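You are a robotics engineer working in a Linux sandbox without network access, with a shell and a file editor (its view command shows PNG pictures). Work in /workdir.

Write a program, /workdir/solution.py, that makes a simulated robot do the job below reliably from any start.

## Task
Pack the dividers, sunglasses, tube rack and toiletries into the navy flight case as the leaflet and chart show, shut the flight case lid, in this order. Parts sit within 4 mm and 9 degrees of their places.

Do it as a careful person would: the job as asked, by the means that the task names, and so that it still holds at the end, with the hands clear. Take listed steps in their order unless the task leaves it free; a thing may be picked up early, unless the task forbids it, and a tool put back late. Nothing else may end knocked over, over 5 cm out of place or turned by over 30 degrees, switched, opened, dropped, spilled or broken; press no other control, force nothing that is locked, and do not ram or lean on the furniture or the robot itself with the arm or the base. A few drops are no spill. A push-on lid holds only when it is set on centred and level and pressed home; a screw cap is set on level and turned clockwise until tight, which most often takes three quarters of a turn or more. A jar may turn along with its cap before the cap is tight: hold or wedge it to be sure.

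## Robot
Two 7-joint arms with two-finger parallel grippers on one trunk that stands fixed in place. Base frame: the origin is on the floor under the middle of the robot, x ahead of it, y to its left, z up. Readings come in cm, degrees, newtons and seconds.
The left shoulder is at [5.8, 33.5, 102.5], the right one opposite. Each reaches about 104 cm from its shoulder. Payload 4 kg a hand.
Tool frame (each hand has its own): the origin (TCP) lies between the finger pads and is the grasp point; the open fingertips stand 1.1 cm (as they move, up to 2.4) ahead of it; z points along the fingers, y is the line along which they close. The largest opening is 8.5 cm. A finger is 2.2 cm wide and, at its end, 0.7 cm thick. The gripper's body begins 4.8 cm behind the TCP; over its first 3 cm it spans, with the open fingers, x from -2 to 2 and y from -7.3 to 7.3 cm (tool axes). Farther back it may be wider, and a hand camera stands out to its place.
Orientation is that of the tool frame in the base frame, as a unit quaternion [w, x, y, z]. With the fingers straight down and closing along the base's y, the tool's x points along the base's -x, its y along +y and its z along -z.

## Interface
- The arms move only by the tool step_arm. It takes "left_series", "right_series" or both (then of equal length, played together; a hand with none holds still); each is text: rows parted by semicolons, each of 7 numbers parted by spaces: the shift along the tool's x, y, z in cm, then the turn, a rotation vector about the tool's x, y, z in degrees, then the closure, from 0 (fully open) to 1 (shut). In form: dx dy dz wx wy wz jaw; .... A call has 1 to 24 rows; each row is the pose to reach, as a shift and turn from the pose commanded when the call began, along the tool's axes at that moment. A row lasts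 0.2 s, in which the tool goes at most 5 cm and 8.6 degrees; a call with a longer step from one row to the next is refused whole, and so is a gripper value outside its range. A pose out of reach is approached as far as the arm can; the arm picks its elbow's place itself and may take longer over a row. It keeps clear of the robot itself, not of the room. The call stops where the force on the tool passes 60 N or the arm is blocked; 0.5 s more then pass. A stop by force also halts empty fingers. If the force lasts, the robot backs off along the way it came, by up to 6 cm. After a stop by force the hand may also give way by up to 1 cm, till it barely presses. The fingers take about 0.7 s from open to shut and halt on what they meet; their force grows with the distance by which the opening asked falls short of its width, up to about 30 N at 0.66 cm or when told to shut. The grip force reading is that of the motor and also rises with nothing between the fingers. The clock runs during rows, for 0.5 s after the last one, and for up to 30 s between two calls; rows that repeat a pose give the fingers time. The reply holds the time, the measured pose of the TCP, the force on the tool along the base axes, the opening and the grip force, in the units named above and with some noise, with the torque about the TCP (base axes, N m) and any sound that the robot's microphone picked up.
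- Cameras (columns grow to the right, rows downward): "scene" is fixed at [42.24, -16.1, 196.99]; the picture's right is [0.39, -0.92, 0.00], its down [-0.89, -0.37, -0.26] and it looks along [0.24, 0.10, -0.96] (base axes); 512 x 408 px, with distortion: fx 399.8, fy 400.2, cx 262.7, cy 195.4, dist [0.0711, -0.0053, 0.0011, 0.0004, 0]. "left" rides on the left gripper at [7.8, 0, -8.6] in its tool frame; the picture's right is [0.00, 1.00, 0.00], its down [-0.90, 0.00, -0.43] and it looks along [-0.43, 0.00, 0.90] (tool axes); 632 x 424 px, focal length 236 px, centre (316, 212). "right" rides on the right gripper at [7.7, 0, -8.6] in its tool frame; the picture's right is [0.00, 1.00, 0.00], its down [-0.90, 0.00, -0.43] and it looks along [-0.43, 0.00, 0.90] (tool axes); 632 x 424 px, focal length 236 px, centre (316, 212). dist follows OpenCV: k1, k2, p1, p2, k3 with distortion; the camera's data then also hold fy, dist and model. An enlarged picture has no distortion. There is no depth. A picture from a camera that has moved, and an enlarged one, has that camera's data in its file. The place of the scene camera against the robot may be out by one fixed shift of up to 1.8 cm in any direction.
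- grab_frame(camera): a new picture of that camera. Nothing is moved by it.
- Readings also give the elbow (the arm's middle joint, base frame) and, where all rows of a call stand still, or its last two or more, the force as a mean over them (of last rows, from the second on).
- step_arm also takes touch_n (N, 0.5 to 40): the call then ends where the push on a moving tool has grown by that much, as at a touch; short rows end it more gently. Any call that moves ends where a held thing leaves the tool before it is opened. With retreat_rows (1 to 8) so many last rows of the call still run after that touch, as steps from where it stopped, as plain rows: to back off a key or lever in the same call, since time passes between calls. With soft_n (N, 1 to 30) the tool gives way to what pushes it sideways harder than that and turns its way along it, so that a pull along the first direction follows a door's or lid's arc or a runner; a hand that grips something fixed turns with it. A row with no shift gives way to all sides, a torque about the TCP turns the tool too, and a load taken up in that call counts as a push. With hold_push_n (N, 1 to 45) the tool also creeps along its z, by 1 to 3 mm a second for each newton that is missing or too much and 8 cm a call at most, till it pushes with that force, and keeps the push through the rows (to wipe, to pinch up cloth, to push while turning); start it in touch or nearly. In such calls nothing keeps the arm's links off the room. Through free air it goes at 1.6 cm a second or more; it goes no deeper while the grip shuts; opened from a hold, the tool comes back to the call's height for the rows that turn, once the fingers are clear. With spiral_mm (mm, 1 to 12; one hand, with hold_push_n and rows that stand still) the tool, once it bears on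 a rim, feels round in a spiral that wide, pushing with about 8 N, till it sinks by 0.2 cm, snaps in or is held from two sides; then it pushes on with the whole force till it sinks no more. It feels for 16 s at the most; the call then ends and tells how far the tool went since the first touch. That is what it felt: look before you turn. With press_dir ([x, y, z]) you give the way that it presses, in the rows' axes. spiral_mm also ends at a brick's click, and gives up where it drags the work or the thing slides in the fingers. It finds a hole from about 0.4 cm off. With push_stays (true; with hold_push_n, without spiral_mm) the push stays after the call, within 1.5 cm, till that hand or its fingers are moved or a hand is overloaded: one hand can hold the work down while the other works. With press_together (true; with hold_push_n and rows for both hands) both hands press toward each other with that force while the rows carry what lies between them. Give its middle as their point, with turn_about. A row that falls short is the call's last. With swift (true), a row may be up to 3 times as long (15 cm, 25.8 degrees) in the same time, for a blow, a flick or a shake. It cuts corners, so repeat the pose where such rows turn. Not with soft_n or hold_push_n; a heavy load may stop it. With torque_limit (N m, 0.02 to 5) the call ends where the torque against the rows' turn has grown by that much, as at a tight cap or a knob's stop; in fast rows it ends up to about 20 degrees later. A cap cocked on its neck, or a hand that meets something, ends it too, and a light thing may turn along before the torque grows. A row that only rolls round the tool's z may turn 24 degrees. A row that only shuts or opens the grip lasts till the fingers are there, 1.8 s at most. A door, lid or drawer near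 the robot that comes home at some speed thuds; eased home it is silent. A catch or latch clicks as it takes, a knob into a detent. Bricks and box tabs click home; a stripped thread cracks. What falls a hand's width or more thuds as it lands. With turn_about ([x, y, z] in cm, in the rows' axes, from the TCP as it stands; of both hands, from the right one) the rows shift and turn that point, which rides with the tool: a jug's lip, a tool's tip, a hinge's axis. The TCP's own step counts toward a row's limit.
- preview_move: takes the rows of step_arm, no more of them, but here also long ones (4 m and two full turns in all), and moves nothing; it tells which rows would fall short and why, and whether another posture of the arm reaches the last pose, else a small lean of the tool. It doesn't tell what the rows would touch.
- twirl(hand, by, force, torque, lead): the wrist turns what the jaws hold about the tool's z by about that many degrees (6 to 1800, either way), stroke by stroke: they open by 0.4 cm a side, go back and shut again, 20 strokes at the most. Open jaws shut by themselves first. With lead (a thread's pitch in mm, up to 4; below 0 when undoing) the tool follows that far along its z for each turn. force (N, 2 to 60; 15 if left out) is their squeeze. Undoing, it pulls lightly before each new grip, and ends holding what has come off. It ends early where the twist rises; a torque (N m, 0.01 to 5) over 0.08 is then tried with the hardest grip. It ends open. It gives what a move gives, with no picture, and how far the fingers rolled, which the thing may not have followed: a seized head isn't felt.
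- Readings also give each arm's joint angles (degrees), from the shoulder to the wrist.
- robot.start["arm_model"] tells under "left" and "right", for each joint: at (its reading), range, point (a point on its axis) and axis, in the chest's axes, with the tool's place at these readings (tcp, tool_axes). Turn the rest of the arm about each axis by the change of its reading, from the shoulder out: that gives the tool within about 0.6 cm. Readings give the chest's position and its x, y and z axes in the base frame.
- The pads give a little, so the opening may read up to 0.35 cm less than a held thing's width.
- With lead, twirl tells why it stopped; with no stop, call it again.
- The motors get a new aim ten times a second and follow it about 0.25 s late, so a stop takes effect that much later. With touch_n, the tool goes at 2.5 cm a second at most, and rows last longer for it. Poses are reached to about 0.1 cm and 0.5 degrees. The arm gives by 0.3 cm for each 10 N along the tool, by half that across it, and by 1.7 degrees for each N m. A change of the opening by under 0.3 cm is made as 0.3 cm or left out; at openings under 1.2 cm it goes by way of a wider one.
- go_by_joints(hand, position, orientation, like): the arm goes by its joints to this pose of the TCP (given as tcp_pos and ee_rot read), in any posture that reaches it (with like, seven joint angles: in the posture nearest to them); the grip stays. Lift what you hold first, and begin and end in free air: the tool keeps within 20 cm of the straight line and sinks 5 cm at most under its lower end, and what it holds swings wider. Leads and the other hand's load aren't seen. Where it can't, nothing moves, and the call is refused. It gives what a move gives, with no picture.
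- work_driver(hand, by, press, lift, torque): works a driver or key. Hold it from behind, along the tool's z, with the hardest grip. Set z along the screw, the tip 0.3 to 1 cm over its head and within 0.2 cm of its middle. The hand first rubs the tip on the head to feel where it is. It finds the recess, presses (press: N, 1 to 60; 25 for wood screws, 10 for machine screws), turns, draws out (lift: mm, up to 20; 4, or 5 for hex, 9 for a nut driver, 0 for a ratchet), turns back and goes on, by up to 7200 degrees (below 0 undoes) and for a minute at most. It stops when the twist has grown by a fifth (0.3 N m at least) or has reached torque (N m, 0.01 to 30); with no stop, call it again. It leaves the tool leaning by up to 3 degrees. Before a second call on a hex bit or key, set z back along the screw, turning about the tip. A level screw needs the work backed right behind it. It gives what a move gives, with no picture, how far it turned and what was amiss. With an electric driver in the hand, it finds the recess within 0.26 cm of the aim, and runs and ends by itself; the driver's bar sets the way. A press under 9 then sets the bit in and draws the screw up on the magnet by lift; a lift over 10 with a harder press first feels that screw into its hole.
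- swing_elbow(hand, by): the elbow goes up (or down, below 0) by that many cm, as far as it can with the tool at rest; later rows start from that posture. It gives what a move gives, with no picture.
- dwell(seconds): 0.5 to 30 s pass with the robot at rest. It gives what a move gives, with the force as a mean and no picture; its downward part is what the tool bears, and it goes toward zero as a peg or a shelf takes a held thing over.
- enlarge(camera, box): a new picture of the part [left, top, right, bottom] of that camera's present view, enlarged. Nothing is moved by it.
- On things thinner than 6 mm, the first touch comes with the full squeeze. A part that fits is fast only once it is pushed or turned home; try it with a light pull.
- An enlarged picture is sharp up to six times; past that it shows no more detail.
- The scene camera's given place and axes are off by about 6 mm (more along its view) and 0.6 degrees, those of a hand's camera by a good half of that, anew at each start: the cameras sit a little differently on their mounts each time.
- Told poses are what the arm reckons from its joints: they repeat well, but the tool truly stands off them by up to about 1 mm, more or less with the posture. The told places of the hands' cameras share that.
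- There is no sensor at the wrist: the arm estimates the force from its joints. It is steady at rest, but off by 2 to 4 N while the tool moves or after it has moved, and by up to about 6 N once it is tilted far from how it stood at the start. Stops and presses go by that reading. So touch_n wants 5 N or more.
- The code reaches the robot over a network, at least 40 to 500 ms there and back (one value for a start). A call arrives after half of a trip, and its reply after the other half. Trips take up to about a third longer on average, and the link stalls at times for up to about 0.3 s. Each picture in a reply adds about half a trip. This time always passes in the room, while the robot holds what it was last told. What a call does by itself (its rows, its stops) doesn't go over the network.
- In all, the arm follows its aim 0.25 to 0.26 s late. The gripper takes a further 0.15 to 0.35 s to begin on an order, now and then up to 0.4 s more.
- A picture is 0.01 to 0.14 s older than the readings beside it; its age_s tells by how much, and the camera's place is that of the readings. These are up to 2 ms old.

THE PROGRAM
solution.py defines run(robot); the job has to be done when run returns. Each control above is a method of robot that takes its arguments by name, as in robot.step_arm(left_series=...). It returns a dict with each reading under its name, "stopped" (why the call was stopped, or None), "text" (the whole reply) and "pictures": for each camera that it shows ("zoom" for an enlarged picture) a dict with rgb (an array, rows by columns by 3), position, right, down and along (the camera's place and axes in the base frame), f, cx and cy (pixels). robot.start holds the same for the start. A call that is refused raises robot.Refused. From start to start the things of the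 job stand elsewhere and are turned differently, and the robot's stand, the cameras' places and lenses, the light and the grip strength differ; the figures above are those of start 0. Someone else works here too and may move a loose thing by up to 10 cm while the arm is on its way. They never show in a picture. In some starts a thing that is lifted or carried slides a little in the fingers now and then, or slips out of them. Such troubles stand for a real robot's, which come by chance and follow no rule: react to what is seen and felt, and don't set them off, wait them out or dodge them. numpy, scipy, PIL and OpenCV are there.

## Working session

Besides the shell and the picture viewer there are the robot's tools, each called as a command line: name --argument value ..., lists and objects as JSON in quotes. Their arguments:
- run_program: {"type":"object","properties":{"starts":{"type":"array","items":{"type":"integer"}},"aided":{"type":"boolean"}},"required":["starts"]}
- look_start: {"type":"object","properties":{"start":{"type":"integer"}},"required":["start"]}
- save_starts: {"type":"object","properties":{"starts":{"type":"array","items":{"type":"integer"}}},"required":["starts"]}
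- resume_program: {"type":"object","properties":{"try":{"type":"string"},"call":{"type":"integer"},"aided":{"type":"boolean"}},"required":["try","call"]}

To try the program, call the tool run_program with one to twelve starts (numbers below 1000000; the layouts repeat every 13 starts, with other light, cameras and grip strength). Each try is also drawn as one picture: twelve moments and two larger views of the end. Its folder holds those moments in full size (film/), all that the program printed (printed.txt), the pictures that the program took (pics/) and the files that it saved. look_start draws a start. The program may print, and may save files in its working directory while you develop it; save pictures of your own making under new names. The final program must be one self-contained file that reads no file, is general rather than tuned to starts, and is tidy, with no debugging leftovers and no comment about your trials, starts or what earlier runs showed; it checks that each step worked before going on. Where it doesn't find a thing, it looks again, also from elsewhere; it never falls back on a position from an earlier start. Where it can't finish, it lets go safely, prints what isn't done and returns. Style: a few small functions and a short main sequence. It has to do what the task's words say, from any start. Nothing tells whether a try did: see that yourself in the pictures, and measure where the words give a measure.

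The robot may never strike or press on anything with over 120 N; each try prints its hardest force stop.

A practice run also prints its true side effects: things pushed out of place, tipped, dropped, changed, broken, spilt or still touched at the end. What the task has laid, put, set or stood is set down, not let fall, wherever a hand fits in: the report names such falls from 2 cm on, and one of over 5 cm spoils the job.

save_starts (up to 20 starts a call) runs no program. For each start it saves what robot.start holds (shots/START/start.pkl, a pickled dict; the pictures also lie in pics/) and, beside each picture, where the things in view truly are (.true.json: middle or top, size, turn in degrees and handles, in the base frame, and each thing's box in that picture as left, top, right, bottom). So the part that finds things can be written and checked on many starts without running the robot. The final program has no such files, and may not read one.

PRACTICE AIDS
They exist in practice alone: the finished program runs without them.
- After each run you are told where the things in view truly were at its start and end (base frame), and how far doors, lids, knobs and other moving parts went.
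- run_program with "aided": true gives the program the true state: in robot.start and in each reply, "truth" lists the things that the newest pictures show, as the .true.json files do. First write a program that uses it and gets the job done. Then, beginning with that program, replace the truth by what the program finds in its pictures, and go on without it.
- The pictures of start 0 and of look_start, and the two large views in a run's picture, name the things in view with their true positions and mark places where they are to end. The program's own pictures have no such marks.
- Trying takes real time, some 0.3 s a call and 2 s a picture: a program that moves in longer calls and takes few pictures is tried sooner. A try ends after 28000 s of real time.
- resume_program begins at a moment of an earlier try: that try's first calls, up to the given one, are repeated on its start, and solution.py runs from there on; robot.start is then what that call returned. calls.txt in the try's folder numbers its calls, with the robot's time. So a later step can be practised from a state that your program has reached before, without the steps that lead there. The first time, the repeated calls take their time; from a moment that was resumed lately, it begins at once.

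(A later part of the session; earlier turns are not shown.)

```bash
cd /workdir/src; cat d_parts.py
```

```text
from c_vision import *
# ---------------------------------------------------------------- the things to pack

# For each kind of part: how deep it goes into its holder, and how well its edges must be met to count as seen.
ENTRY = {"divider": 3.4, "sunglasses": 3.4, "rack": 3.4, "tube": 1.5, "bottle": 1.5, "plug": 0.9, "pot": 0.9}
WELL_SEEN = {"divider": 0.4, "sunglasses": 0.48, "rack": 0.6, "tube": 0.35, "bottle": 0.4, "plug": 0.38, "pot": 0.33}
COARSE, FINE = (0.7, 0.5, 0.3, 0.3, 0.2, 0.1), (0.25, 0.2, 0.15, 0.1, 0.1, 0.06)
SNUG, LOOSE, FLAT = [0.1, 0.06, 0.1, 1.2, 1.5, 1.2], [1, 1, 0.3, 3, 3, 10], [2, 2, 2, 0.01, 0.01, 8]


class Part(Placed):
    """A thing to pack. Its place is given in its holder, the case or the rack; turns about its z by twin look alike."""

    def __init__(self, name, kind, shape, place, yaw=0.0, twin=360, holder="case"):
        super().__init__(None, shape)
        self.name, self.kind, self.twin, self.holder = name, kind, twin, holder
        self.place = pose(place, turn("z", yaw))
        self.twins = np.array([pose(axes=turn("z", yaw)) for yaw in range(0, 360, twin or 12)])
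        self.long, self.tumbled, self.misses = kind in ("divider", "sunglasses", "rack"), False, []

    def error(self, T):
        """By what distance and angle the part is off a pose, but for turns that look alike."""
        angle = min(apart(self.pose, twin)[1] for twin in T @ self.twins)
        if not self.twin:
            angle = np.degrees(np.arccos(np.clip(self.pose[:3, 2] @ T[:3, 2], -1, 1)))
        return np.array([np.linalg.norm(apply(self.pose, self.shape.centre) - apply(T, self.shape.centre)), angle])

    def stances(self, level, upset):
        """How it may rest over the origin: as laid out (upset 0), fallen over (1), or aslant and on top of things (2)."""
        rolls = range(0, 360, 30) if upset == 2 else [0, 60, 90, 120, 180, 240, 270, 300] if self.kind == "sunglasses" else [0, 90, 180, 270] if upset else [0]
        pitches = [0, 20, -20] if upset == 2 else [0, 90, -90] if upset and self.kind == "plug" else [0]
        rises = np.arange(0.1, 5.5, 0.7) if upset == 2 else (0.1, 0.65)
        out = []
        for roll, pitch in itertools.product(rolls, pitches):
            rest = pose(axes=turn("y", pitch) @ turn("x", roll)) @ pose(-self.shape.centre)
            low = apply(rest, self.shape.corners)[:, 2].min()
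            yaws = np.arange(0, 360 if roll or pitch else self.twin or 1, min(40 / self.shape.radius, 15))
            out += [pose((level + rise - low) * UP, turn("z", yaw)) @ rest for yaw in yaws for rise in rises]
        return out


def packing_list():
    """The parts in the leaflet's order, with their places as the chart shows them."""
    divider = divider_shape()
    parts = [Part("divider", "divider", divider, (x, 5.2, FLOOR), -90, 180) for x in SLOTS]
    parts += [Part(f"{colour} sunglasses", "sunglasses", sunglasses_shape(colour, roundness), (x, 5.2, FLOOR), -90)
              for colour, roundness, x in (("white", 0.8, 7.95), ("green", 0.98, 4.35), ("yellow", 0.665, 0.75))]
    parts.append(Part("tube rack", "rack", rack_shape(), (0, -8.1, FLOOR), 0, 180))
    tubes = {"sun cream": ("orange", "white", 8.7), "night cream": ("purple", "plum", 8.1),
             "foot cream": ("leaf", "moss", 8.7), "face wash": ("pink", "white", 8.1)}
    bottles = {"hand gel": ("blue", "white", 2.14, 5.8, 0.9, 7.4), "perfume": ("black", "gold", 1.61, 4.5, 1.2, 7.2),
               "lip balm": ("red", "red", 1.44, 3.5, 1.2, 6.4), "eye drops": ("white", "teal", 1.5, 4.12, 0.78, 6.0)}
    parts += [Part(name, "tube", tube_shape(*look), (*hole, 0), 90, 180, "rack") for (name, look), hole in zip(tubes.items(), HOLES)]
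    parts += [Part(name, "bottle", bottle_shape(*look), (*hole, 0), 0, 0, "rack") for (name, look), hole in zip(bottles.items(), HOLES[4:])]
    return parts + [Part("plug", "plug", plug_shape(), (-6.1, 0, FLOOR)),
                    Part("earplug pot", "pot", pot_shape("yellow", "yellow", 1.6, 3.0), (-6.1, 5.2, FLOOR), 0, 0),
                    Part("mint tin", "pot", pot_shape("steel", "mint", 2.0, 2.6), (-6.1, 10.4, FLOOR), 0, 0)]


def bodies(things):
    return np.concatenate([NOTHING] + [thing.body for thing in things if thing.pose is not None])


def stood(T, shape, level):
    """The pose that a shape has if it stands upright on the table where it is."""
    return pose([*apply(T, shape.centre)[:2], level], turn("z", np.degrees(np.arctan2(T[1, 0], T[0, 0]))))


def lettering(pot, views, others):
    """1 if the views show lettering on the pot's top, -1 if they show it plain, 0 if they do not show it."""
    points = apply(pot.pose, lathe(*((radius, 2 * pot.shape.centre[2]) for radius in (0.25, 0.45, 0.65, 0.85))))
    signs = [0]
    for view in views:
        eye, pixels = view.camera[:3, 3], view.project(points)[0]
        clear = first_hit(eye, points - eye, np.concatenate([view.hands, others]), 0.2) > 1
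        if unit(eye - points[0]) @ pot.pose[:3, 2] > 0.3 and view.holds(pixels).all() and clear.all():
            low, high = np.percentile(view.rgb[tuple(pixels.astype(int).T[::-1])][:, 0], (5, 95))
            signs.append(1 if low < 0.75 * high else -1)
    return max(signs) or min(signs)


def best_fits(shape, matches, views, others, leeway, count, spread=1.0, frame=None, also={}, reaches=COARSE):
    """Fits the shape to the edges from each of the best distinct matches; gives (quality, pose), best first."""
    def fitted(T, rounds):
        thing, before = Placed(T, shape), [placed.pose for placed in also]
        quality = fit([thing], views, springs(thing, leeway, frame) | also, rounds, others)[thing][0]
        for placed, where in zip(also, before):
            placed.pose = where
        return quality, thing.pose

    def alike(T, other):
        return np.linalg.norm(apply(T, shape.centre) - apply(other, shape.centre)) < 1.5 * spread and apart(T, other)[1] < 25 * spread

    def distinct(ranked, most):
        kept = []
        for score, T in ranked:
            if len(kept) < most and score >= 0.35 * ranked[0][0] and not any(alike(T, other) for other in kept):
                kept.append(T)
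        return kept

    rough = sorted((fitted(T, reaches[:3]) for T in distinct(matches, count)), key=lambda result: -result[0])
    return sorted((fitted(T, reaches) for T in distinct(rough, 5)), key=lambda result: -result[0])
```

```bash
cd /workdir/src; cat c_vision.py e_arm.py
```

```text
from b_shapes import *
# ---------------------------------------------------------------- seeing

SHADE_LOW, SHADE_STEP, SHADE_BINS = np.float32([-1.6, -1.7, -2.6]), np.float32([0.03, 0.05, 0.14]), (100, 58, 26)


def shades(rgb):
    """Red over green, blue over green and brightness, as logarithms."""
    return np.log(rgb + np.float32(8)) @ np.float32([[1, 0, 1 / 3], [-1, -1, 1 / 3], [0, 1, 1 / 3]])


@lru_cache(None)
def colour_table():
    """For each bin of shades, how likely each colour is."""
    grid = SHADE_LOW + SHADE_STEP * (np.indices(SHADE_BINS).reshape(3, -1).T + 0.5)
    odds = np.zeros((len(COLOURS), len(grid)), np.float32)
    if colour_odds() is None: return odds+0.5,odds+0.5
    for name, share, mean, cov in colour_odds():
        off = grid - mean
        odds[COLOURS.index(name)] += share * (1 + (off @ np.linalg.inv(cov) * off).sum(1) / 8) ** -5.5 / np.sqrt(np.linalg.det(cov))
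    return (odds / (odds.sum(0) + 0.05)).T.copy(), odds / (odds + 1.0 + np.where(np.arange(len(COLOURS))[:, None] > 1, odds[:2].sum(0), 0))


class Placed:
    """Something whose pose is estimated, with its shape if it has one."""

    def __init__(self, where=None, shape=None):
        self.pose, self.shape = where, shape

    @property
    def body(self):
        return moved(self.pose, self.shape.body)


def outline(thing, T=None):
    return apply(thing.pose if T is None else T, thing.shape.corners)


class View:
    """A picture, with the tool's pose (stand) and the camera's mount that it was taken from."""

    def __init__(self, picture, stand, mount, hands):
        self.stand, self.mount, self.hands = stand, mount, hands
        self.f, self.middle = picture["f"], np.array([picture["cx"], picture["cy"]])
        self.rgb, self.size = cv2.GaussianBlur(picture["rgb"], (0, 0), 0.8), np.array(picture["rgb"].shape[1::-1])

    @property
    def camera(self):
        return self.stand.pose @ self.mount.pose

    def project(self, points):
        local = apply(inv(self.camera), points)
        return local[..., :2] / np.maximum(local[..., 2:], 0.1) * self.f + self.middle, local[..., 2]

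    def rays(self, pixels):
        return np.c_[(pixels - self.middle) / self.f, np.ones(len(pixels))] @ self.camera[:3, :3].T

    def holds(self, pixels, border=3):
        return ((pixels > border) & (pixels < self.size - border)).all(-1)

    def bins(self, rgb):
        """The bins of these colours' shades, measured against the table top as this camera sees it."""
        cells = ((shades(rgb) - self.mount.wood - SHADE_LOW) / SHADE_STEP).astype(np.int32)
        return np.ravel_multi_index(np.moveaxis(cells, -1, 0), SHADE_BINS, mode="clip")

    def open_depths(self, others):
        """For every fourth pixel, how far the view is clear of the hands and the other blocks."""
        pixels = np.indices(self.size // 4 + 1).transpose(1, 2, 0) * 4.0 + 2
        eye, rays = self.camera[:3, 3], np.array_split(self.rays(pixels.reshape(-1, 2)), 16)
        depths = [np.minimum(first_hit(eye, some, self.hands, 0.3), first_hit(eye, some, others)) for some in rays]
        return np.concatenate(depths).reshape(pixels.shape[:2])


def wood_shade(views):
    """The shade of the table top, which fills most of these views."""
    values = np.vstack([shades(view.rgb[::6, ::6]).reshape(-1, 3) for view in views])
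    return np.median(values[(abs(values - [0.26, -0.42, 4.9]) < [0.2, 0.2, 0.7]).all(1)], axis=0)


def facing(views, thing):
    """The views that have some of the thing in them."""
    def has(view):
        pixel, depth = view.project(apply(thing.pose, thing.shape.centre))
        return depth > 0 and view.holds(pixel, -0.6 * thing.shape.radius * view.f / depth)
    return [view for view in views if has(view)]


def showing(thing, view, others):
    """The thing's edge samples that a view should show, and which of them are silhouettes."""
    eye = view.camera[:3, 3]
    i, rim = thing.shape.seen_from(apply(inv(thing.pose), eye))
    points = apply(thing.pose, thing.shape.points[i])
    pixels, depth = view.project(points)
    shows = view.holds(pixels) & (depth > 2)
    shows[shows] = ((first_hit(eye, points[shows] - eye, view.hands, 0.1) > 1 - 0.3 / depth[shows])
                    & (first_hit(eye, points[shows] - eye, others) > 1 - 0.15 / depth[shows]))
    return i[shows], rim[shows]


def match_edges(thing, view, i, rim, reach):
    """For each edge sample, the plane through the eye and the picture's edge nearby, and how sure that edge is."""
    shape, axes = thing.shape, thing.pose[:3, :3]
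    points = apply(thing.pose, shape.points[i])
    pixels, depth = view.project(points)
    lengthwise = unit(view.project(points + 0.02 * shape.ways[i] @ axes.T)[0] - pixels)
    across = lengthwise[:, ::-1] * [-1, 1]
    outward = view.project(points + 0.02 * (shape.n1[i] + shape.n2[i]) @ axes.T)[0] - pixels
    across *= np.where((across * outward).sum(1) < 0, -1, 1)[:, None]
    spread = np.maximum(reach * view.f / depth, 1.2)[:, None]
    stride = np.maximum(spread / 6, 1)
    steps = np.arange(-14.0, 15.0) * stride
    line = pixels[:, None] + steps[..., None] * across[:, None]
    rgb = sum(cv2.remap(view.rgb, (line + k * lengthwise[:, None] - 0.5).astype(np.float32), None, cv2.INTER_LINEAR,
                        borderMode=cv2.BORDER_REPLICATE) / np.float32(3) for k in (-2, 0, 2))
    profile = np.log(rgb + 25)
    slope = np.linalg.norm(profile[:, 2:] - profile[:, :-2], axis=2)
    own = colour_table()[1][shape.colour[i, None], view.bins(rgb)]
    inside, outside = own[:, :-4], own[:, 4:]
    likeness = np.where(rim[:, None], inside * (1 - 0.6 * outside), np.maximum(inside, outside))
    peak = (slope[:, 1:-1] >= np.maximum(slope[:, 2:], slope[:, :-2])) & (abs(steps[:, 2:-2]) < 2 * spread)
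    clear = np.clip(slope[:, 1:-1] / 0.2 - 0.15, 0, 1.5)
    score = peak * np.sqrt(clear) * (0.2 + likeness) * np.exp(-0.5 * (steps[:, 2:-2] / spread) ** 2)
    row, best = np.arange(len(i)), score.argmax(1)
    a, b, c = (slope[row, best + k] for k in range(3))
    shift = steps[row, best + 2] + stride[:, 0] * np.clip(0.5 * (a - c) / (a - 2 * b + c - 1e-9), -1, 1)
    found = pixels + shift[:, None] * across
    normals = unit(cross(view.rays(found), view.rays(found + 10 * lengthwise)))
    sure = (score[row, best] > 0) * np.minimum(clear[row, best], 1) * (0.2 + 0.8 * likeness[row, best])
    return points, normals, sure, depth / view.f


def springs(placed, leeway, frame=None):
    """What holds a pose near its estimate, given its leeway along and about the axes of a frame (its own, or another)."""
    frame = placed.pose if frame is None else frame
    lever = np.eye(6)
    lever[:3, 3:] = np.radians(cross(np.eye(3), frame[:3, 3] - placed.pose[:3, 3])).T
    scaled = np.kron(np.eye(2), frame[:3, :3].T) @ lever / np.array(leeway, float)[:, None]
    return {placed: scaled.T @ scaled}


def fit(things, views, free, reaches, others):
    """Moves the poses in free (each with its springs) till the things' edges lie on the pictures'.

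    Gives for each thing how well its edges are met, from 0 to 1, and how much edge was to be seen.
    """
    slots = {placed: np.arange(6 * k, 6 * k + 6) for k, placed in enumerate(free)}
    before = {placed: placed.pose for placed in free}
    stiffness = block_diag(*free.values())
    for round_, reach in enumerate(reaches):
        if round_ % 3 == 0:
            blocks = {thing: np.concatenate([others] + [t.body for t in things if t is not thing]) for thing in things}
            sights = [(thing, view, *showing(thing, view, blocks[thing])) for thing in things for view in facing(views, thing)]
        met, terms = {thing: np.zeros(2) for thing in things}, []
        for thing, view, i, rim in (sight for sight in sights if (~sight[0].shape.printed[sight[2]]).sum() > 3):
            i, rim = (values[~thing.shape.printed[i] | (reach < 0.22)] for values in (i, rim))
            points, normals, sure, pixel = match_edges(thing, view, i, rim, reach)
            miss = (normals * (points - view.camera[:3, 3])).sum(1)
            slant = (unit(points - view.camera[:3, 3]) @ thing.pose[:3, :3] * thing.shape.ways[i]).sum(1)
            length, noise = thing.shape.length[i] * np.minimum(3 - 3 * slant ** 2, 1), np.hypot(0.03, 0.7 * pixel)
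            met[thing] += length @ (sure * np.exp(-0.5 * (miss / (1.5 * noise)) ** 2)), length.sum()
            columns, slopes = [np.zeros(0, int)], [np.zeros((len(i), 0))]
            for placed, sign, frame in ((thing, 1, np.eye(4)), (view.stand, -1, np.eye(4)), (view.mount, -1, view.stand.pose)):
                if placed in slots:
                    n, arm = normals @ frame[:3, :3], apply(inv(frame), points) - placed.pose[:3, 3]
                    columns.append(slots[placed])
                    slopes.append(sign * np.c_[n, np.radians(cross(arm, n))])
            terms.append((np.concatenate(columns), np.hstack(slopes), miss, sure * length / noise ** 2, noise))
        home, step = np.concatenate([offset(placed.pose, before[placed]) for placed in free]), np.zeros(len(stiffness))
        for width in (0.8, 0.5, 0.4, 0.3):
            hessian, pull = stiffness.copy(), stiffness @ home
            for columns, slopes, miss, weight, noise in terms:
                weighted = slopes.T * (weight / (1 + ((miss + slopes @ step[columns]) / np.maximum(width * reach, 0.6 * noise)) ** 2))
                hessian[np.ix_(columns, columns)] += weighted @ slopes
                pull[columns] -= weighted @ miss
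            step = np.linalg.solve(hessian, pull)
        for placed, slot in slots.items():
            placed.pose = nudged(placed.pose, step[slot])
    return {thing: (good / (total + 3), total) for thing, (good, total) in met.items()}


class Votes:
    """For each cell of a box of space, how much of each colour the views show in line with it."""

    def __init__(self, views, low, high, step, others):
        self.low, self.step = np.array(low, float), step
        self.size = np.ceil((high - self.low) / step).astype(int)
        layer = self.low + step * np.indices((*self.size[:2], 1)).reshape(3, -1).T
        depths, table = [view.open_depths(others) for view in views], colour_table()[0]
        self.shares = np.zeros((len(COLOURS), self.size[2], len(layer)), np.uint8)
        for z in range(self.size[2]):
            sums, count = np.zeros((len(layer), len(COLOURS)), np.float32), np.full((len(layer), 1), 0.7)
            for view, clear in zip(views, depths):
                pixels, depth = view.project(layer + z * step * UP)
                i = np.flatnonzero(view.holds(pixels) & (depth > 2))
                i = i[depth[i] < clear[tuple(pixels[i].astype(int).T // 4)] + step]
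                sums[i] += table[view.bins(view.rgb[tuple(pixels[i].astype(int).T[::-1])])]
                count[i] += 1
            self.shares[:, z] = (100 * sums / count).T

    def floor(self, *colours):
        """Which cells of the lowest layer mostly show these colours."""
        return np.uint8(self.shares[[COLOURS.index(colour) for colour in colours], 0].sum(0).reshape(self.size[:2]) > 45)

    def places(self, cells):
        return self.low[:2] + self.step * np.reshape(cells, (-1, 2))

    def cells(self, points):
        return np.clip(np.rint((points[:, :2] - self.low[:2]) / self.step), 0, self.size[:2] - 1).astype(np.int32)

    def covered(self, things):
        """Which cells of a layer lie under these things."""
        mask = np.zeros(self.size[:2], np.uint8)
        for thing in things:
            cv2.fillConvexPoly(mask, cv2.convexHull(self.cells(outline(thing))[:, ::-1].copy()), 1)
        return mask

    def matches(self, shape, stances):
        """Each stance (a pose at x = y = 0) moved to the cells where it fits best, as (score, pose), best first."""
        inside, around = shape.probes
        area, pad = self.size[0] * self.size[1], int(2 * shape.radius / self.step + 4) * self.size[1]
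        shares = {colour: np.pad(self.shares[colour], ((0, 0), (pad, pad))).astype(np.int16) for colour in inside}
        anything = sum(shares.values()) ** 2 // 100
        shares = {colour: share ** 2 // 100 + anything for colour, share in shares.items()}

        def mean(volume, points):
            x, y, z = np.rint((points - self.low * UP) / self.step).astype(int).T
            keep = (z >= 0) & (z < self.size[2])
            total = np.zeros(area, np.int16)
            for start, level in zip(pad + x[keep] * self.size[1] + y[keep], z[keep]):
                total += volume[level, start:start + area]
            return total.astype(np.float32) / max(keep.sum(), 1)

        found = []
        for stance in stances:
            means = [mean(shares[colour], apply(stance, points)) for colour, points in inside.items()]
            score = (np.sqrt(means[0] * means[-1]) / 2 - mean(anything, apply(stance, around))).reshape(self.size[:2]) / 100
            for _ in range(4):
                x, y = np.unravel_index(score.argmax(), score.shape)
                found.append((score[x, y], shifted(stance, [*(self.low[:2] + self.step * np.array([x, y])), 0])))
                near = int(2.5 / self.step)
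                score[max(x - near, 0):x + near + 1, max(y - near, 0):y + near + 1] = -1
        return sorted(found, key=lambda match: -match[0])


def find_boards(votes):
    """The leaflet and the chart, as blocks that lean back from the long white edges at their feet."""
    white, pale = votes.floor("white"), cv2.dilate(votes.floor("white", "grey", "lining"), np.ones((4, 1)), anchor=(0, 0))
    edge = cv2.dilate(white & ~np.roll(white, 1, 0) & np.roll(votes.floor("wood", "shade"), 3, 0), np.ones((2, 1)), anchor=(0, 0))
    boards = [NOTHING]
    for _ in range(2):
        lines = cv2.HoughLinesP(edge, 1.5, np.radians(0.5), 40, minLineLength=22 / votes.step, maxLineGap=16 / votes.step)
        if lines is None:
            break
        ends = max(lines.reshape(-1, 2, 2).tolist(), key=lambda ends: np.sum(cv2.line(0 * edge, *ends, 1, 2) & edge))
        columns, rows = np.transpose(ends)
        line = np.polyfit(columns, rows, 1)
        across = np.arange(edge.shape[1])
        breaks = across[pale[np.clip(np.polyval(line, across), 0, len(edge) - 1).astype(int), across] == 0]
        columns = [breaks[breaks < min(columns)].max(initial=0), breaks[breaks > max(columns)].min(initial=across[-1])]
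        cells = np.c_[np.polyval(line, columns), columns]
        cv2.line(edge, *cells[:, ::-1].astype(int).tolist(), 0, 25)
        right, left = votes.places(cells)
        half = np.linalg.norm(left - right) / 2 + 1
        foot = pose([*(right + left) / 2, votes.low[2]], turn("z", -np.degrees(np.arctan(line[0]))) @ turn("y", 25))
        boards.append(moved(foot, block(0, 25, -half, half, 0, 35)))
    return np.concatenate(boards)


def find_tray(votes):
    """The low brown tray, as a block."""
    brown = cv2.morphologyEx(votes.floor("tray"), cv2.MORPH_OPEN, np.ones((7, 7)))
    patches = cv2.findContours(cv2.morphologyEx(brown, cv2.MORPH_CLOSE, np.ones((35, 35))), cv2.RETR_EXTERNAL, cv2.CHAIN_APPROX_NONE)[0]
    if not patches:
        return NOTHING
    (x, y), sides, yaw = cv2.minAreaRect(np.float32(votes.places(max(patches, key=cv2.contourArea)[..., ::-1])))
    a, b = np.array(sides) / 2 + 0.3
    return moved(pose((x, y, votes.low[2]), turn("z", yaw)), block(-a, a, -b, b, -1, 0.45))
from d_parts import *
# ---------------------------------------------------------------- the arms


class Arm:
    """One arm with its camera. Its load is the part that it holds, and hold is that part's pose in the tool frame."""

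    def __init__(self, robot, side, readings):
        self.robot, self.side, self.readings = robot, side, readings
        self.mount, self.aim = Placed(CAMERA), self.tool
        self.opening, self.load, self.hold = JAWS, None, None

    def read(self, name):
        return np.array(self.readings[f"{self.side}_{name}"], float)

    @property
    def tool(self):
        return pose(self.read("tcp_pos"), Rotation.from_quat(np.roll(self.read("ee_rot"), -1)).as_matrix())

    @property
    def width(self):
        return round(float(np.clip(self.read("width"), 0, JAWS)), 1)

    @property
    def cargo(self):
        """The load's body in the tool frame."""
        return moved(self.hold, self.load.shape.body) if self.load else NOTHING

    @property
    def body(self):
        return np.concatenate([moved(self.tool, hand_body(self.width)), arm_chain(self.side, self.read("joint angles"))[1]])

    def drive(self, target, control, **arguments):
        """One call that is to end at a pose; tells whether it ran to its end, and minds the load."""
        self.readings.update(getattr(self.robot, control)(**arguments))
        stop = self.readings["stopped"] or ""
        note('   stop',stop[:110]) if stop else 0
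        self.aim = self.tool if stop or (apart(self.tool, target) > [0.6, 3]).any() else between(target, self.tool, 4)[0]
        if part := self.load:
            part.pose = self.tool @ self.hold
            if "left the tool" in stop or self.width < 0.15:
                self.load = part.pose = None
                raise Trouble(f"the {part.name} slipped out of the fingers")
        return not stop

    def play(self, poses, **options):
        """Goes through these poses; tells whether nothing stopped it."""
        for first in range(0, len(poses), 24):
            some = poses[first:first + 24]
            steps = [offset(np.eye(4), inv(self.aim) @ T) for T in some]
            rows = ";".join(" ".join(f"{value:.3f}" for value in (*step, 1 - self.opening / JAWS)) for step in steps)
            if not self.drive(some[-1], "step_arm", **{f"{self.side}_series": rows}, **options):
                return False
        return True

    def move(self, target, stride=1.5, **options):
        """Goes straight to a pose; tells whether nothing stopped it."""
        count = int(max(apart(self.aim, target) / [stride, min(3 * stride, 6)])) + 1
        return self.play(between(self.aim, target, count), **options)

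    def feel(self, target, stride=0.4):
        """Goes gently to a pose or till it touches, making sure of a touch; gives the way that is left."""
        if not self.move(target, stride, touch_n=6) and apart(self.tool, target)[0] > 0.6:
            self.move(nudged(self.aim, np.r_[0.4 * unit(self.aim[:3, 3] - target[:3, 3]), 0, 0, 0]))
            self.move(target, min(stride, 0.2), touch_n=8)
        return apart(self.tool, target)[0]

    def set_jaws(self, opening):
        self.opening = float(np.clip(opening, 0, JAWS))
        self.play([self.aim])

    def swing(self, start, end):
        """The tool's poses and the forearm's bodies while the joints go from one posture to another."""
        count = 2 + int(abs(np.subtract(end, start)) @ [1.2, 1.2, 1, 1, 0.7, 0.7, 0.5] / 3)
        return [arm_chain(self.side, joints) for joints in np.linspace(start, end, count)]

    def route(self, target, obstacles, waypoints):
        """The postures that lead to a tool pose by a short way that is well clear of the obstacles."""
        start, end, body = self.read("joint angles"), posture(self.side, target), np.concatenate([hand_body(self.width), self.cargo])
        if end is None:
            raise Trouble(f"the {self.side} arm cannot reach there")

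        def gap(tool, forearm):
            return gaps(np.concatenate([moved(tool, body), forearm]), obstacles).min()

        @lru_cache(None)
        def risk(a, b):
            total = 0.0
            for tool, forearm in self.swing(a, b):
                wanted = min(1.5, *(room - 0.3 * abs(room) - 0.05 + apart(tool, T) @ [0.08, 0.015] for T, room in ends))
                have = gap(tool, forearm)
                if have < min(wanted, 0.2):
                    return NEVER
                total += 300 * max(wanted - have, 0) ** 2
            return total

        ends = [(chain[0], gap(*chain)) for chain in (arm_chain(self.side, start), arm_chain(self.side, end))]
        firsts, lasts = ([lifted(self.side, T, 5), lifted(self.side, T, 12), backed(T, 10), shifted(T, (-12, 0, 4)), shifted(T, (-5, 0, 9))]
                         for T in (self.tool, target))
        choices = [[None] + [posture(self.side, T) for T in poses] for poses in (firsts, waypoints, lasts)]
        routes = {tuple(tuple(q) for q in (start, *vias, end) if q is not None) for vias in itertools.product(*choices)}
        cost, route = cheapest([((abs(np.diff(route, axis=0)).max(1) + 25).sum(), route) for route in routes],
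                               lambda route: (sum(map(risk, route, route[1:])), route))
        note('   route',cost,len(route or ()),[round(float(e[1]),2) for e in ends]) if cost>600 else 0
        if route is None:
            raise Trouble(f"the {self.side} arm finds no clear way")
        return np.array(route)

    def travel(self, target, obstacles, waypoints):
        """Goes by the joints to a tool pose in free air, and comes to rest there."""
        route = self.route(target, obstacles, waypoints)
        legs = [q for a, b in zip(route, route[1:]) for q in np.linspace(a, b, 2 + int(abs(b - a).max() / 60))[1:]]
        for joints in legs:
            T = target if joints is legs[-1] else arm_chain(self.side, joints)[0]
            orientation = np.roll(Rotation.from_matrix(T[:3, :3]).as_quat(), 1).tolist()
            try:
                ran = self.drive(T, "go_by_joints", hand=self.side, position=T[:3, 3].tolist(), orientation=orientation, like=joints.tolist())
            except self.robot.Refused:
                note('   refused',self.read("joint angles"),joints)
                ran = self.play([tool for tool, _ in self.swing(self.read("joint angles"), joints)])
            if not ran:
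                raise Trouble(f"the {self.side} arm was stopped on its way")
        self.drive(target, "dwell", seconds=1.0)

    def pictures(self, boxes, others):
        """Views of these parts of the camera's field, all from one stand."""
        stand, hands = Placed(self.tool), np.concatenate([self.body[:12], others])
        shots = [self.robot.enlarge(camera=self.side, box=[float(edge) for edge in box])["pictures"]["zoom"] for box in boxes]
        return [View(shot, stand, self.mount, hands) for shot in shots]

    def frame(self, points):
        """The part of the camera's field that holds these points."""
        local = apply(inv(self.tool @ self.mount.pose), points)
        pixels = np.clip(local[:, :2] / np.maximum(local[:, 2:], 1) * FOCAL + FIELD / 2, 0, FIELD)
        half = FIELD / 2 * np.clip(((np.ptp(pixels, axis=0) + 16) / FIELD).max(), 1 / 6, 1)
        middle = np.clip((pixels.min(0) + pixels.max(0)) / 2, half, FIELD - half)
        return np.r_[middle - half, middle + half]
```

```bash
cd /workdir/src; cat f_plan.py
```

```text
from e_arm import *
# ---------------------------------------------------------------- planning

STAND_OFF, DETOUR, PASSING = 7.0, 4.0, 11.0
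TILTS = [s * tilt for tilt in (8, 16, 25, 35, 45, 55, 65, 75, 90, 110, 135, 160) for s in (1, -1)] + [0, 180]
HAND_POINTS = np.vstack([brick(-1.4, 1.4, -4.2, 4.2, -10, -6.2), brick(-5.8, 7.8, -1.3, 1.3, -10, -9), brick(-3, 3, -3, 3, -HAND, -10)])
MEETINGS = np.array([pose((58, y, 98), turn("z", yaw) @ turn("x", roll) @ turn("z", spin))
                     for y in (0, 12, -12) for yaw in range(0, 360, 30) for roll in range(0, 360, 30) for spin in (0, 90)])


class Grip:
    """A way to hold a part: the tool's pose in the part's frame, the width there, and how poor a hold it is.

    A grip may be askew to the part's faces; square is the one that comes of it if the part turns to suit the pads.
    """

    def __init__(self, tool, width, cost=0.0, square=None):
        self.tool, self.width, self.cost, self.square = tool, width, cost, square or self


def grip_spots(part):
    """(cost, middle of the pads' contact, turn of a hand that comes from above and closes along y, width, most lean, most twist)"""
    top, plain, sideways = part.shape.corners[:, 2].max(), np.eye(3), turn("z", 90)
    front, behind = turn("x", 90), turn("x", -90)
    if part.kind == "divider":
        return ([(cost, (x, 0, 2.6), plain, 1.1, 36, 0) for cost, x in ((0, 0), (0.8, 3), (0.8, -3))]
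                + [(1, (x, y, 1.5), axes, 3.0, 12, 24) for x in (0, 4, -4) for y, axes in ((-0.5, front), (0.5, behind))])
    if part.kind == "sunglasses":
        return ([(0.3 * abs(x), (x, -0.025, z), plain, 2.05, 24, 0) for x, z in ((0, 4.15), (3.2, 4.15), (-3.2, 3.2))]
                + [(1.6, (x, -0.025, 4.55), plain, 2.05, 24, 0) for x in (3.2, -3.2)]
                + [(1, (x, -0.75, 0.9), plain, 0.6, 12, 0) for x in (2.5, -2.5)]
                + [(1, (x, y, 2.5), axes, 5.0, 12, 24) for x in (3.39, -3.39) for y, axes in ((-0.5, front), (0.0, behind))]
                + [(y + 0.4 * s, (s * 4.38, y, 1.43), behind @ turn("z", s * 55.6), 0.55, 6, 0) for s in (1, -1) for y in (0.8, 1.1, 1.3)])
    if part.kind == "rack":
        return ([(0, (0, 0, 3.0), plain, 0.72, 0, 0), (0.4, (0, 0, 3.5), plain, 0.72, 0, 20), (2, (0, 0, 3.4), sideways, 4.0, 0, 20)]
                + [(3, (x, y, 0.75), turn("z", yaw) @ front, 1.5, 6, 0) for x, y, yaw in ((0, -4, 0), (8.2, 0, 90))])
    if part.kind == "tube":
        return ([(0, (0, 0, top - 1.6), plain, 1.2, 0, 30), (1, (0, 0, top - 3.6), sideways, 2.9, 0, 0), (2, (0, 0.6, top - 3.6), sideways, 2.9, 0, 12)]
                + [(2.5, turn("z", yaw) @ [0.5, 0, 1.1], turn("z", yaw), 2.36, 0, 0) for yaw in range(0, 180, 15)])
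    if part.kind == "bottle":
        radius, neck = part.shape.body[1, 4, 0], 2 * part.shape.body[0, 4, 2]
        heights = [(0, top - 1.2, 1.2)] if radius == 1.2 else [(0, neck - 1.3, 1.2), (0.5, top - 0.6, radius)]
        return [(cost + x, (x, 0, z), plain, 2 * radius, 0, 0) for cost, z, radius in heights + [(2.5, 1.3, 1.2)] for x in (0, 0.55)]
    x, y = 2 * part.shape.corners[:, :2].max(0)
    return [(cost, (0, 0, z), axes, width, 0, 0) for cost, z in ((0, top - 0.7), (0.3, top - 0.2), (0.9, top + 0.2), (2, 0.7))
            for axes, width in [(plain, y)] + [(sideways, x)] * (part.kind == "plug")]


@lru_cache(None)
def grips(part):
    """All the grips on a part: each spot with the hand tilted about its closing line, and somewhat askew."""
    out = []
    for cost, point, axes, width, lean, twist in grip_spots(part):
        skews = [(abs(a) / (8 if lean > 12 else 4) + abs(b) / 14, axes @ turn("z", b) @ turn("x", a))
                 for a in range(-lean, lean + 1, 6) for b in range(-twist, twist + 1, max(twist // 2, 1)) if a or b]
        for tilt, roll in itertools.product(TILTS, (0, 180) if part.twin == 360 else (0,)):
            hand = pose(axes=tool_axes(tilt, 0, roll)) @ pose((0.9 - fingertip(width)) * UP)
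            blind = not part.long and np.hypot(*(pose(point, axes) @ hand @ CAMERA)[:2, 3]) < 4
            square = Grip(pose(point, axes) @ hand, width, cost + 0.8 * blind)
            out += [square] + [Grip(pose(point, skew) @ hand, width, square.cost + extra, square) for extra, skew in skews]
    return out


def eases(part):
    """(cost, pose against its place) in which a part may be let go: it may lean or be turned a little, or be just short."""
    turns = {"divider": ("x", 2, -2), "sunglasses": ("x", 3, -3, 6, -6), "tube": ("z", 3, -3)}.get(part.kind, "x")
    shorts = {"sunglasses": (0.4, 0.8, 1.2), "plug": (0.3, 0.6), "pot": (0.3, 0.6)}.get(part.kind, ())
    return [(2 * bool(angle) + abs(angle) / 2 + 2.5 * short, raised(turned(np.eye(4), UP, turn(turns[0], angle)), short))
            for angle in (0, *turns[1:]) for short in (0, *shorts)]


def strain(side, tools, level=0.0, spare=0.0):
    """How awkward tool poses are for an arm over a table at some level, if it is to have some reach to spare."""
    lowest = tools[..., 2, 3] + (tools[..., 2, :3] @ HAND_POINTS.T).min(-1)
    tilt, length = np.degrees(np.arccos(np.clip(-tools[..., 2, 2], -1, 1))), stretch(side, tools) + spare
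    return np.where((length < 73.0) & (tilt < 105) & (lowest > level), (tilt / 50) ** 2 + (0.4 + 2 * spare) * np.maximum(length - 71, 0), NEVER)


def pick_cost(side, grip, tool, own, obstacles, give):
    """(cost, (where to start from, tool pose, opening)) for the way in and the first lift, if the obstacles give way by so much."""
    gap = min(clearance(side, tool, grip.width, obstacles) + give, 1.2)
    if gap < 0.1 or gaps(moved(tool, hand_body(round(min(grip.width + 3.5, JAWS), 1))), own).min() < -0.5 or posture(side, lifted(side, tool, 3)) is None:
        return NEVER, None
    for start in (backed(tool, STAND_OFF), lifted(side, tool, STAND_OFF)):
        best = 0.1, None
        if clearance(side, start, grip.width + 0.9, obstacles) > 0.6:
            for opening in sorted({round(min(grip.width + extra, JAWS), 1) for extra in (0.6, 1.0, 1.5, 2.3, 3.5)}):
                hands = np.concatenate([moved(T, hand_body(opening)) for T in [tool] + between(tool, start, 3)])
                play, around = gaps(hands, own).min(), min(gaps(hands, obstacles).min() + give, gap)
                if around < best[0] - 0.05:
                    break
                room = min(around, play + 0.3 * (play > 0.1)) + 0.05 * min(play, 1)
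                best = max(best, (room, (start, tool, opening)), key=lambda option: option[0])
        if best[1]:
            return 2.5 * (1.25 - best[0]) ** 2, best[1]
    return NEVER, None


def eased(part, width):
    """The opening at which the fingers come off a part; a tube gets wider toward its crimp."""
    return 4.2 if part.kind == "tube" and width > 2 else width + 0.6


def put_cost(side, tool, opening, obstacles, entry):
    """(cost, tool pose) for the way down from the height of entry, and out again."""
    gap = clearance(side, tool, opening, obstacles)
    if gap > -0.4:
        gap = min(gap, clearance(side, raised(tool, entry + 0.4), opening, obstacles), clearance(side, lifted(side, tool, entry + 3), opening, obstacles))
    return (4 * max(0.7 - gap, 0) ** 2 if gap > -0.4 else NEVER), tool


class Planner:
    """Works out how the hands can bring a part from where it is to a goal or, without a goal, to a free spot.

    A place is "here", "goal" or the number of a stage: an upright pose on the bare table, to take the part afresh.
    """

    def __init__(self, part, goal, obstacles, level, stages):
        self.part, self.obstacles, self.level, self.grips = part, obstacles, level, grips(part)
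        self.held = [grip if part.kind == "sunglasses" else grip.square for grip in self.grips]
        self.places, self.stages = {"here": part.pose, "goal": goal, **dict(enumerate(stages))}, len(stages)
        self.least, self.take, self.put, self.carry, self.pass_on = map(lru_cache(None), (self.least, self.take, self.put, self.carry, self.pass_on))

    def options(self, side, some, at):
        """Costs and tool poses for some grips on the part at a place: a row for each way in which it may be there."""
        costs, ways = zip(*(eases(self.part) if at == "goal" else [(0.0, np.eye(4))]))
        if self.places[at] is None:
            return np.full((1, len(some)), NEVER), [[None]]
        tools = (self.places[at] @ self.part.twins[:, None] @ np.array(ways)).reshape(-1, 1, 4, 4) @ np.array([grip.tool for grip in some])
        missed = sum(3.0 * (np.linalg.norm(tools[..., :3, 3] - miss, axis=-1) < 1) for miss in self.part.misses)
        return np.tile(costs, len(self.part.twins))[:, None] + missed + strain(side, tools, self.level, 0.4 * (at == "goal")), tools

    def least(self, side, at, taking):
        """For each grip, the least that it can cost at a place."""
        return self.options(side, self.grips if taking else self.held, at)[0].min(0)

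    def take(self, side, grip, at):
        """(cost, (where to start from, tool pose, opening)) for taking the part."""
        costs, tools = self.options(side, [grip], at)
        own, goal = moved(self.places[at], self.part.shape.body), self.places["goal"]
        give = 0.25 if at == "here" and goal is not None and self.part.error(goal)[0] < 2 else 0
        return cheapest(zip(costs[:, 0], tools), lambda tool: pick_cost(side, grip, tool[0], own, self.obstacles[side], give))

    def put(self, side, grip, at):
        """(cost, tool pose) for setting the part down."""
        costs, tools = self.options(side, [grip], at)
        entry = ENTRY[self.part.kind] if at == "goal" else 0.5
        return cheapest(zip(costs[:, 0], tools), lambda tool: put_cost(side, tool[0], eased(self.part, grip.width), self.obstacles[side], entry))

    def carry(self, start, end):
        """(cost, (side, grip)) for bringing the part from one place to another in a single hold."""
        def examine(item):
            side, grip, held, least = item
            if self.put(side, held, end)[0] == NEVER if end == "goal" else self.take(side, grip, start)[0] == NEVER:
                return NEVER, None
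            return self.take(side, grip, start)[0] + self.put(side, held, end)[0] - least, (side, grip)

        return cheapest([(grip.cost + least, (side, grip, held, least)) for side in SIDES for grip, held, least
                         in zip(self.grips, self.held, self.least(side, start, True) + self.least(side, end, False))], examine, 16, 0.4)

    def stage(self, first_leg):
        """(cost, stage) for going by way of the table, where first_leg(stage) is the cost of getting there."""
        best = NEVER, None
        for at in range(self.stages):
            cost = first_leg(at) + DETOUR
            if cost < best[0]:
                best = min(best, (cost + (0 if self.places["goal"] is None else self.carry(at, "goal")[0]), at), key=lambda option: option[0])
            if best[0] < DETOUR + 4 + 0.4 * at:
                break
        return best

    def deliver(self, side, grip):
        """(cost, where to set the part down) from a hold."""
        direct = self.put(side, grip, "goal")[0], "goal"
        return direct if direct[0] < DETOUR + 2 else min(direct, self.stage(lambda at: self.put(side, grip, at)[0]), key=lambda option: option[0])

    def pass_on(self, side, grip):
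        """(cost, (the other hand's grip, the part's pose in the air)) for passing the part to the other hand."""
        other, giver = OTHER[side], moved(grip.tool, hand_body(round(min(grip.width + 1.0, JAWS), 1)))

        def meet(T, taken):
            if clearance(side, T @ grip.tool, grip.width, self.obstacles[side]) < 2:
                return NEVER, None
            obstacles = np.concatenate([self.obstacles[None], arm_chain(side, posture(side, T @ grip.tool))[1]])
            return (0 if min(clearance(other, backed(T @ taken.tool, back), JAWS, obstacles) for back in (0, STAND_OFF)) > 2 else NEVER), T

        def examine(item):
            taken, least = item
            gap = min(gaps(moved(backed(taken.tool, back), hand_body(round(taken.width + 2.0, 1))), giver).min() for back in (0, 3, STAND_OFF))
            if gap < 0.4:
                return NEVER, None
            cost, meeting = cheapest(zip(strain(side, MEETINGS @ grip.tool) + strain(other, MEETINGS @ taken.tool), MEETINGS), lambda T: meet(T, taken))
            return (NEVER, None) if meeting is None else (max(2.5 - gap, 0) + 0.3 * cost + self.deliver(other, taken)[0] - least, (taken, meeting))

        takers = [Grip(twin @ one.tool, one.width, one.cost) for twin in self.part.twins[::len(self.part.twins) // 7 + 1]
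                  for one in self.grips if one.square is one and one.tool[2, 2] < -0.5]
        least = np.minimum(self.options(other, takers, "goal")[0].min(0), DETOUR)
        return cheapest([(taken.cost + cost, (taken, cost)) for taken, cost in zip(takers, least)], examine, 14, 3)

    def first_hold(self):
        """The hand and the grip to begin with, or None."""
        def by_other_hand(item):
            side, grip, least = item
            cost = self.take(side, grip, "here")[0] - least
            return (cost if cost == NEVER or self.pass_on(side, grip.square)[1] else NEVER), (side, grip)

        cost, hold = self.carry("here", "goal")
        if cost > DETOUR + 4:
            staged, at = self.stage(lambda at: self.carry("here", at)[0])
            cost, hold = (staged, self.carry("here", at)[1]) if staged < cost else (cost, hold)
        takes = [(PASSING + grip.cost + least, (side, grip, least)) for side in SIDES for grip, least in zip(self.grips, self.least(side, "here", True))]
        return cheapest(takes, by_other_hand, cost, 0.8)[1] or hold
```

```bash
cd /workdir/src; cat g_bench.py
```

```text
from f_plan import *
# ---------------------------------------------------------------- the work place

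STATIONS = [(50, 8, 102, 30, 0, 0), (60, 18, 102, 10, 0, 80), (72, 30, 106, 28, -10, -20), (66, 46, 100, 35, -70, -80), (50, 38, 102, 30, 0, 0)]
TILES = [(0, 0, 316, 212), (316, 0, 632, 212), (0, 190, 316, 402), (316, 190, 632, 402)]


def station(side, x, y, z, tilt, heading, roll):
    """A tool pose given for the left arm, mirrored for the right one."""
    s = SIDES[side]
    return pose((x, s * y, z), tool_axes(tilt, s * heading, s * roll))


class Bench:
    """The robot's arms and all that is known of the table."""

    def __init__(self, robot):
        readings = dict(robot.start)
        self.arms = {side: Arm(robot, side, readings) for side in SIDES}
        self.case, self.lid, self.lid_angle = Placed(None, case_shape()), Placed(None, lid_shape()), LID_OPEN
        self.parts, self.packed, self.tours = packing_list(), [], 0
        self.walls = np.concatenate([block(40, 150, -99, 99, 0, 90), block(79, 150, -99, 99, 0, 100)])
        self.level, self.boards, self.floor, self.bare = None, NOTHING, None, None

    @property
    def to_pack(self):
        return [part for part in self.parts if part not in self.packed]

    def holder(self, part):
        return self.case if part.holder == "case" else next(other for other in self.parts if other.kind == "rack")

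    def goal(self, part):
        return self.holder(part).pose @ part.place

    def settle(self):
        """Lets the lid and the packed parts follow the case."""
        self.lid.pose = lid_pose(self.case.pose, self.lid_angle)
        for part in (part for part in self.parts if part in self.packed):
            part.pose = self.goal(part)

    def things(self, *without):
        return np.concatenate([self.boards, bodies([thing for thing in [self.case, self.lid] + self.parts if thing not in without])])

    def obstacles(self, arm, *without):
        return np.concatenate([self.walls, self.things(arm.load, *without), self.arms[OTHER[arm.side]].body])

    def rest(self, side):
        """Where an idle hand waits, with its camera on the case."""
        y = 0 if self.case.pose is None else np.clip(self.case.pose[1, 3], -10, 10)
        return shifted(station(side, 46, 32, 102, 55, -50, -50), [0, y, 0])

    def travel(self, arm, target):
        arm.travel(target, self.obstacles(arm), [station(arm.side, 55, y, 104, 25, 0, 0) for y in (30, 5)])

    def park(self, arm):
        if apart(arm.tool, self.rest(arm.side))[0] > 2:
            self.travel(arm, self.rest(arm.side))
        if arm.opening:
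            arm.set_jaws(0)

    def look(self, points):
        """A close view of these points from each camera that has them before it."""
        views = []
        for side, arm in self.arms.items():
            local = apply(inv(arm.tool @ arm.mount.pose), points.mean(0))
            if (abs(local[:2]) * FOCAL < local[2] * FIELD / 2).all():
                views += arm.pictures([arm.frame(points)], self.arms[OTHER[side]].body)
        return views

    def tour(self):
        """Views of the whole table, taken by each empty hand in turn, and from other places each time."""
        views, aside = [], turn("z", 140 * self.tours + 120) @ [5.0 * bool(self.tours), 0, 0]
        self.tours += 1
        for arm in sorted(self.arms.values(), key=lambda arm: arm.tool[0, 3], reverse=True):
            self.park(arm)
        for side, arm in self.arms.items():
            own = []
            for T in (station(side, *place) for place in STATIONS):
                with suppress(Trouble):
                    self.travel(arm, T if clearance(side, shifted(T, aside), 0, self.obstacles(arm)) < 2 else shifted(T, aside))
                own += arm.pictures(TILES, self.arms[OTHER[side]].body)
            arm.mount.wood = wood_shade(own)
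            self.park(arm)
            views += own + arm.pictures(TILES[:2] + [(200, 70, 432, 226)], self.arms[OTHER[side]].body)
        return views

    def refine(self, parts, views):
        """Fits the case, these parts and the cameras' places to all the views together; tells how well the case fits."""
        free = springs(self.case, FLAT)
        for arm in self.arms.values():
            free |= springs(arm.mount, [0.03 if self.packed else 0.37] * 6)
        for view in views:
            free |= springs(view.stand, [0.04] * 3 + [0.05] * 3)
        for part in parts:
            free |= springs(part, LOOSE)
        seen = fit([self.case] + parts, views, free, (0.5, 0.4, 0.3, 0.2, 0.1, 0.1), self.things(self.case, *parts))
        self.level = self.case.pose[2, 3]
        self.settle()
        note('refine',seen[self.case][0],self.case.pose[:3,3])
        return seen[self.case][0]

    def find_case(self, views):
        """Finds the case with its open lid, and by it how the cameras sit on the hands."""
        votes = Votes(views, (40, -50, 66), (105, 50, 106), 1.2, NOTHING)
        matches = votes.matches(open_case_shape(), [pose((0, 0, z), turn("z", yaw)) for z in np.arange(68, 80, 1.2) for yaw in range(-60, 61, 6)])
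        results = []
        for _, T in matches[:3]:
            self.case.pose = T
            seen = fit([self.case], views[::2] + views[1::4], springs(self.case, FLAT), (1.5, 1.2, 1.0, 0.7, 0.5, 0.3), NOTHING)
            results.append((seen[self.case][0], self.case.pose))
        self.case.pose = max(results, key=lambda result: result[0])[1]
        self.settle()
        if self.refine([], views) < 0.4:
            raise Trouble("the open case is not to be seen")

    def find_lid(self, views):
        """Measures how far the lid is open; tells whether it was seen."""
        for angles in ([self.lid_angle], range(0, 106, 4)):
            guesses = [(1, lid_pose(self.case.pose, angle)) for angle in angles]
            quality, T = best_fits(self.lid.shape, guesses, views, self.things(self.lid), [0.05, 0.05, 0.05, 0.01, 3, 0.01], 99, 0, self.case.pose @ HINGE)[0]
            note('lid',quality,rotvec((inv(self.case.pose) @ T)[:3, :3])[1],DEBUG('lid',[Placed(T,self.lid.shape)],views[:2],self.case.body))
            if quality > 0.35:
                self.lid_angle = rotvec((inv(self.case.pose) @ T)[:3, :3])[1]
                self.settle()
                return True
        return False

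    def review(self, views):
        """Forgets the parts that are not where they were, and notes whether the one in hand last is in its place."""
        for part in self.to_pack[:1]:
            if part.pose is None and self.tours > 1:
                part.pose = self.goal(part)
        for part in (part for part in self.parts if part.pose is not None):
            quality, length = fit([part], views, springs(part, LOOSE), COARSE[2:], self.things(part))[part]
            note('  review',part.name,quality,length,part.error(self.goal(part)) if part in self.packed else '') if part in self.packed or quality<WELL_SEEN[part.kind] else 0
            if part not in self.packed:
                part.pose = part.pose if quality > WELL_SEEN[part.kind] else None
            elif quality < 0.12 and length > 60:
                self.packed.remove(part)
                part.pose = None
            elif quality > WELL_SEEN[part.kind] and (part.error(self.goal(part)) > [0.5, 10]).any():
                self.packed.remove(part)
        self.settle()

    def find_parts(self, views, upset, doubt):
        """Searches the views for the parts whose poses are not known, and takes the clearest finds first."""
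        lost = [part for part in self.parts if part.pose is None]
        votes = Votes(views, (44, -62, self.level + 0.2), (104, 58, self.level + 9.5), 0.4, self.things())
        found = []
        for shape, part in {part.shape: part for part in lost}.items():
            matches = votes.matches(shape, part.stances(self.level, upset))
            fits = best_fits(shape, matches, views, self.things(), LOOSE, (16 if part.long else 8) + 12 * upset)
            upright = [(quality, stood(T, shape, self.level)) for quality, T in fits if abs(T[2, 2]) > 0.95]
            fits += best_fits(shape, upright, views, self.things(), LOOSE, 5, reaches=COARSE[2:])
            found += [(quality - WELL_SEEN[part.kind] - doubt, shape, T) for quality, T in fits]
        for margin, shape, T in sorted(found, key=lambda result: -result[0] - 0.04 * (result[2][2, 2] > 0.9)):
            part = next((part for part in lost if part.shape is shape and part.pose is None), None)
            if part and margin > 0 and gaps(moved(T, shape.body), self.things()).min() > -0.8:
                part.pose, part.tumbled = T, upset > 0
                note('  found',part.name,upset,margin+WELL_SEEN[part.kind]+doubt,apply(T,shape.centre),T[2,:3]) if self.tours>1 or upset or T[2,2]<.95 else 0

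    def floor_votes(self, views):
        return Votes(views, (44, -66, self.level + 0.2), (112, 66, self.level + 0.5), 0.4, self.things())

    def map_table(self, views):
        """Notes what else the hands have to keep clear of, and where the table is bare but for the parts."""
        votes = self.floor_votes(views)
        self.walls = np.concatenate([block(40, 150, -99, 99, 0, self.level), block(0, 150, -99, -61, 0, self.level + 15), find_tray(votes)])
        standing = [part for part in self.to_pack if part.pose is not None and outline(part)[:, 2].min() < self.level + 0.3]
        self.floor, self.bare = votes, cv2.medianBlur(votes.floor("wood", "shade"), 5) | cv2.dilate(votes.covered(standing), np.ones((7, 7)))

    def survey(self):
        """Looks the table over and brings all poses up to date."""
        views = self.tour()
        DEBUG('survey',[],views,NOTHING)
        if self.case.pose is None or self.refine([], views) < 0.35:
            self.find_case(views)
        if not len(self.boards):
            self.boards = find_boards(self.floor_votes(views))
        self.find_lid(views[::3])
        self.review(views)
        if self.tours == 1:
            self.find_parts(views, 0, 0)
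            self.refine([part for part in self.parts if part.pose is not None], views)
        for upset, doubt in ((1, 0.08), (2, 0)):
            if any(part.pose is None for part in self.parts):
                self.find_parts(views, upset, doubt)
        self.map_table(views)
        note('missing',[p.name for p in self.parts if p.pose is None])

    def stages(self, part):
        """Upright poses for a part at five places on the bare table, the handiest first."""
        free = self.bare & ~self.floor.covered([other for other in self.parts if other is not part and other.pose is not None])
        room = cv2.distanceTransform(np.pad(free, 1), cv2.DIST_L2, 5)[1:-1, 1:-1] * self.floor.step
        cells = np.argwhere(room > 2.5)[::7]
        spots, others, found = self.floor.places(cells), self.things(part), []
        worth = np.minimum(room[tuple(cells.T)], 4 + part.shape.radius) - 0.12 * np.hypot(2 * (spots[:, 0] - 64), spots[:, 1] - self.case.pose[1, 3])
        for spot in spots[np.argsort(-worth)]:
            if len(found) < 5 and all(np.linalg.norm(spot - poses[0][:2, 3]) > 8 for poses in found):
                poses = [pose([*spot, self.level], turn("z", yaw)) for yaw in range(0, part.twin or 1, 45)]
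                poses = [T for T in poses if room[tuple(self.floor.cells(outline(part, T)).T)].min() > 0.8
                         and gaps(moved(T, part.shape.body), others).min() > 1]
                found += [poses] * bool(poses)
        return [T for poses in found for T in poses]

    def planner(self, part, packing, lid_angle=None, without=None):
        """A planner for a part, which may brush past the sunglasses and dividers that stand loose beside it.

        It may suppose that the lid stands at another angle, or that another part is gone.
        """
        soft = [other for other in self.to_pack if other.kind in ("divider", "sunglasses") and other not in (part, without)]
        lid = self.lid.body if lid_angle is None else moved(lid_pose(self.case.pose, lid_angle), self.lid.shape.body)
        slim = bodies(soft)
        slim[:, 4, 1] = np.maximum(slim[:, 4, 1] - 0.25, 0.05)
        fixed = np.concatenate([self.walls, self.things(part, self.lid, without, *soft), lid, slim])
        obstacles = {side: np.concatenate([fixed, moved(self.rest(OTHER[side]), hand_body(0.0))]) for side in SIDES}
        return Planner(part, self.goal(part) if packing else None, obstacles | {None: fixed}, self.level, self.stages(part))
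```

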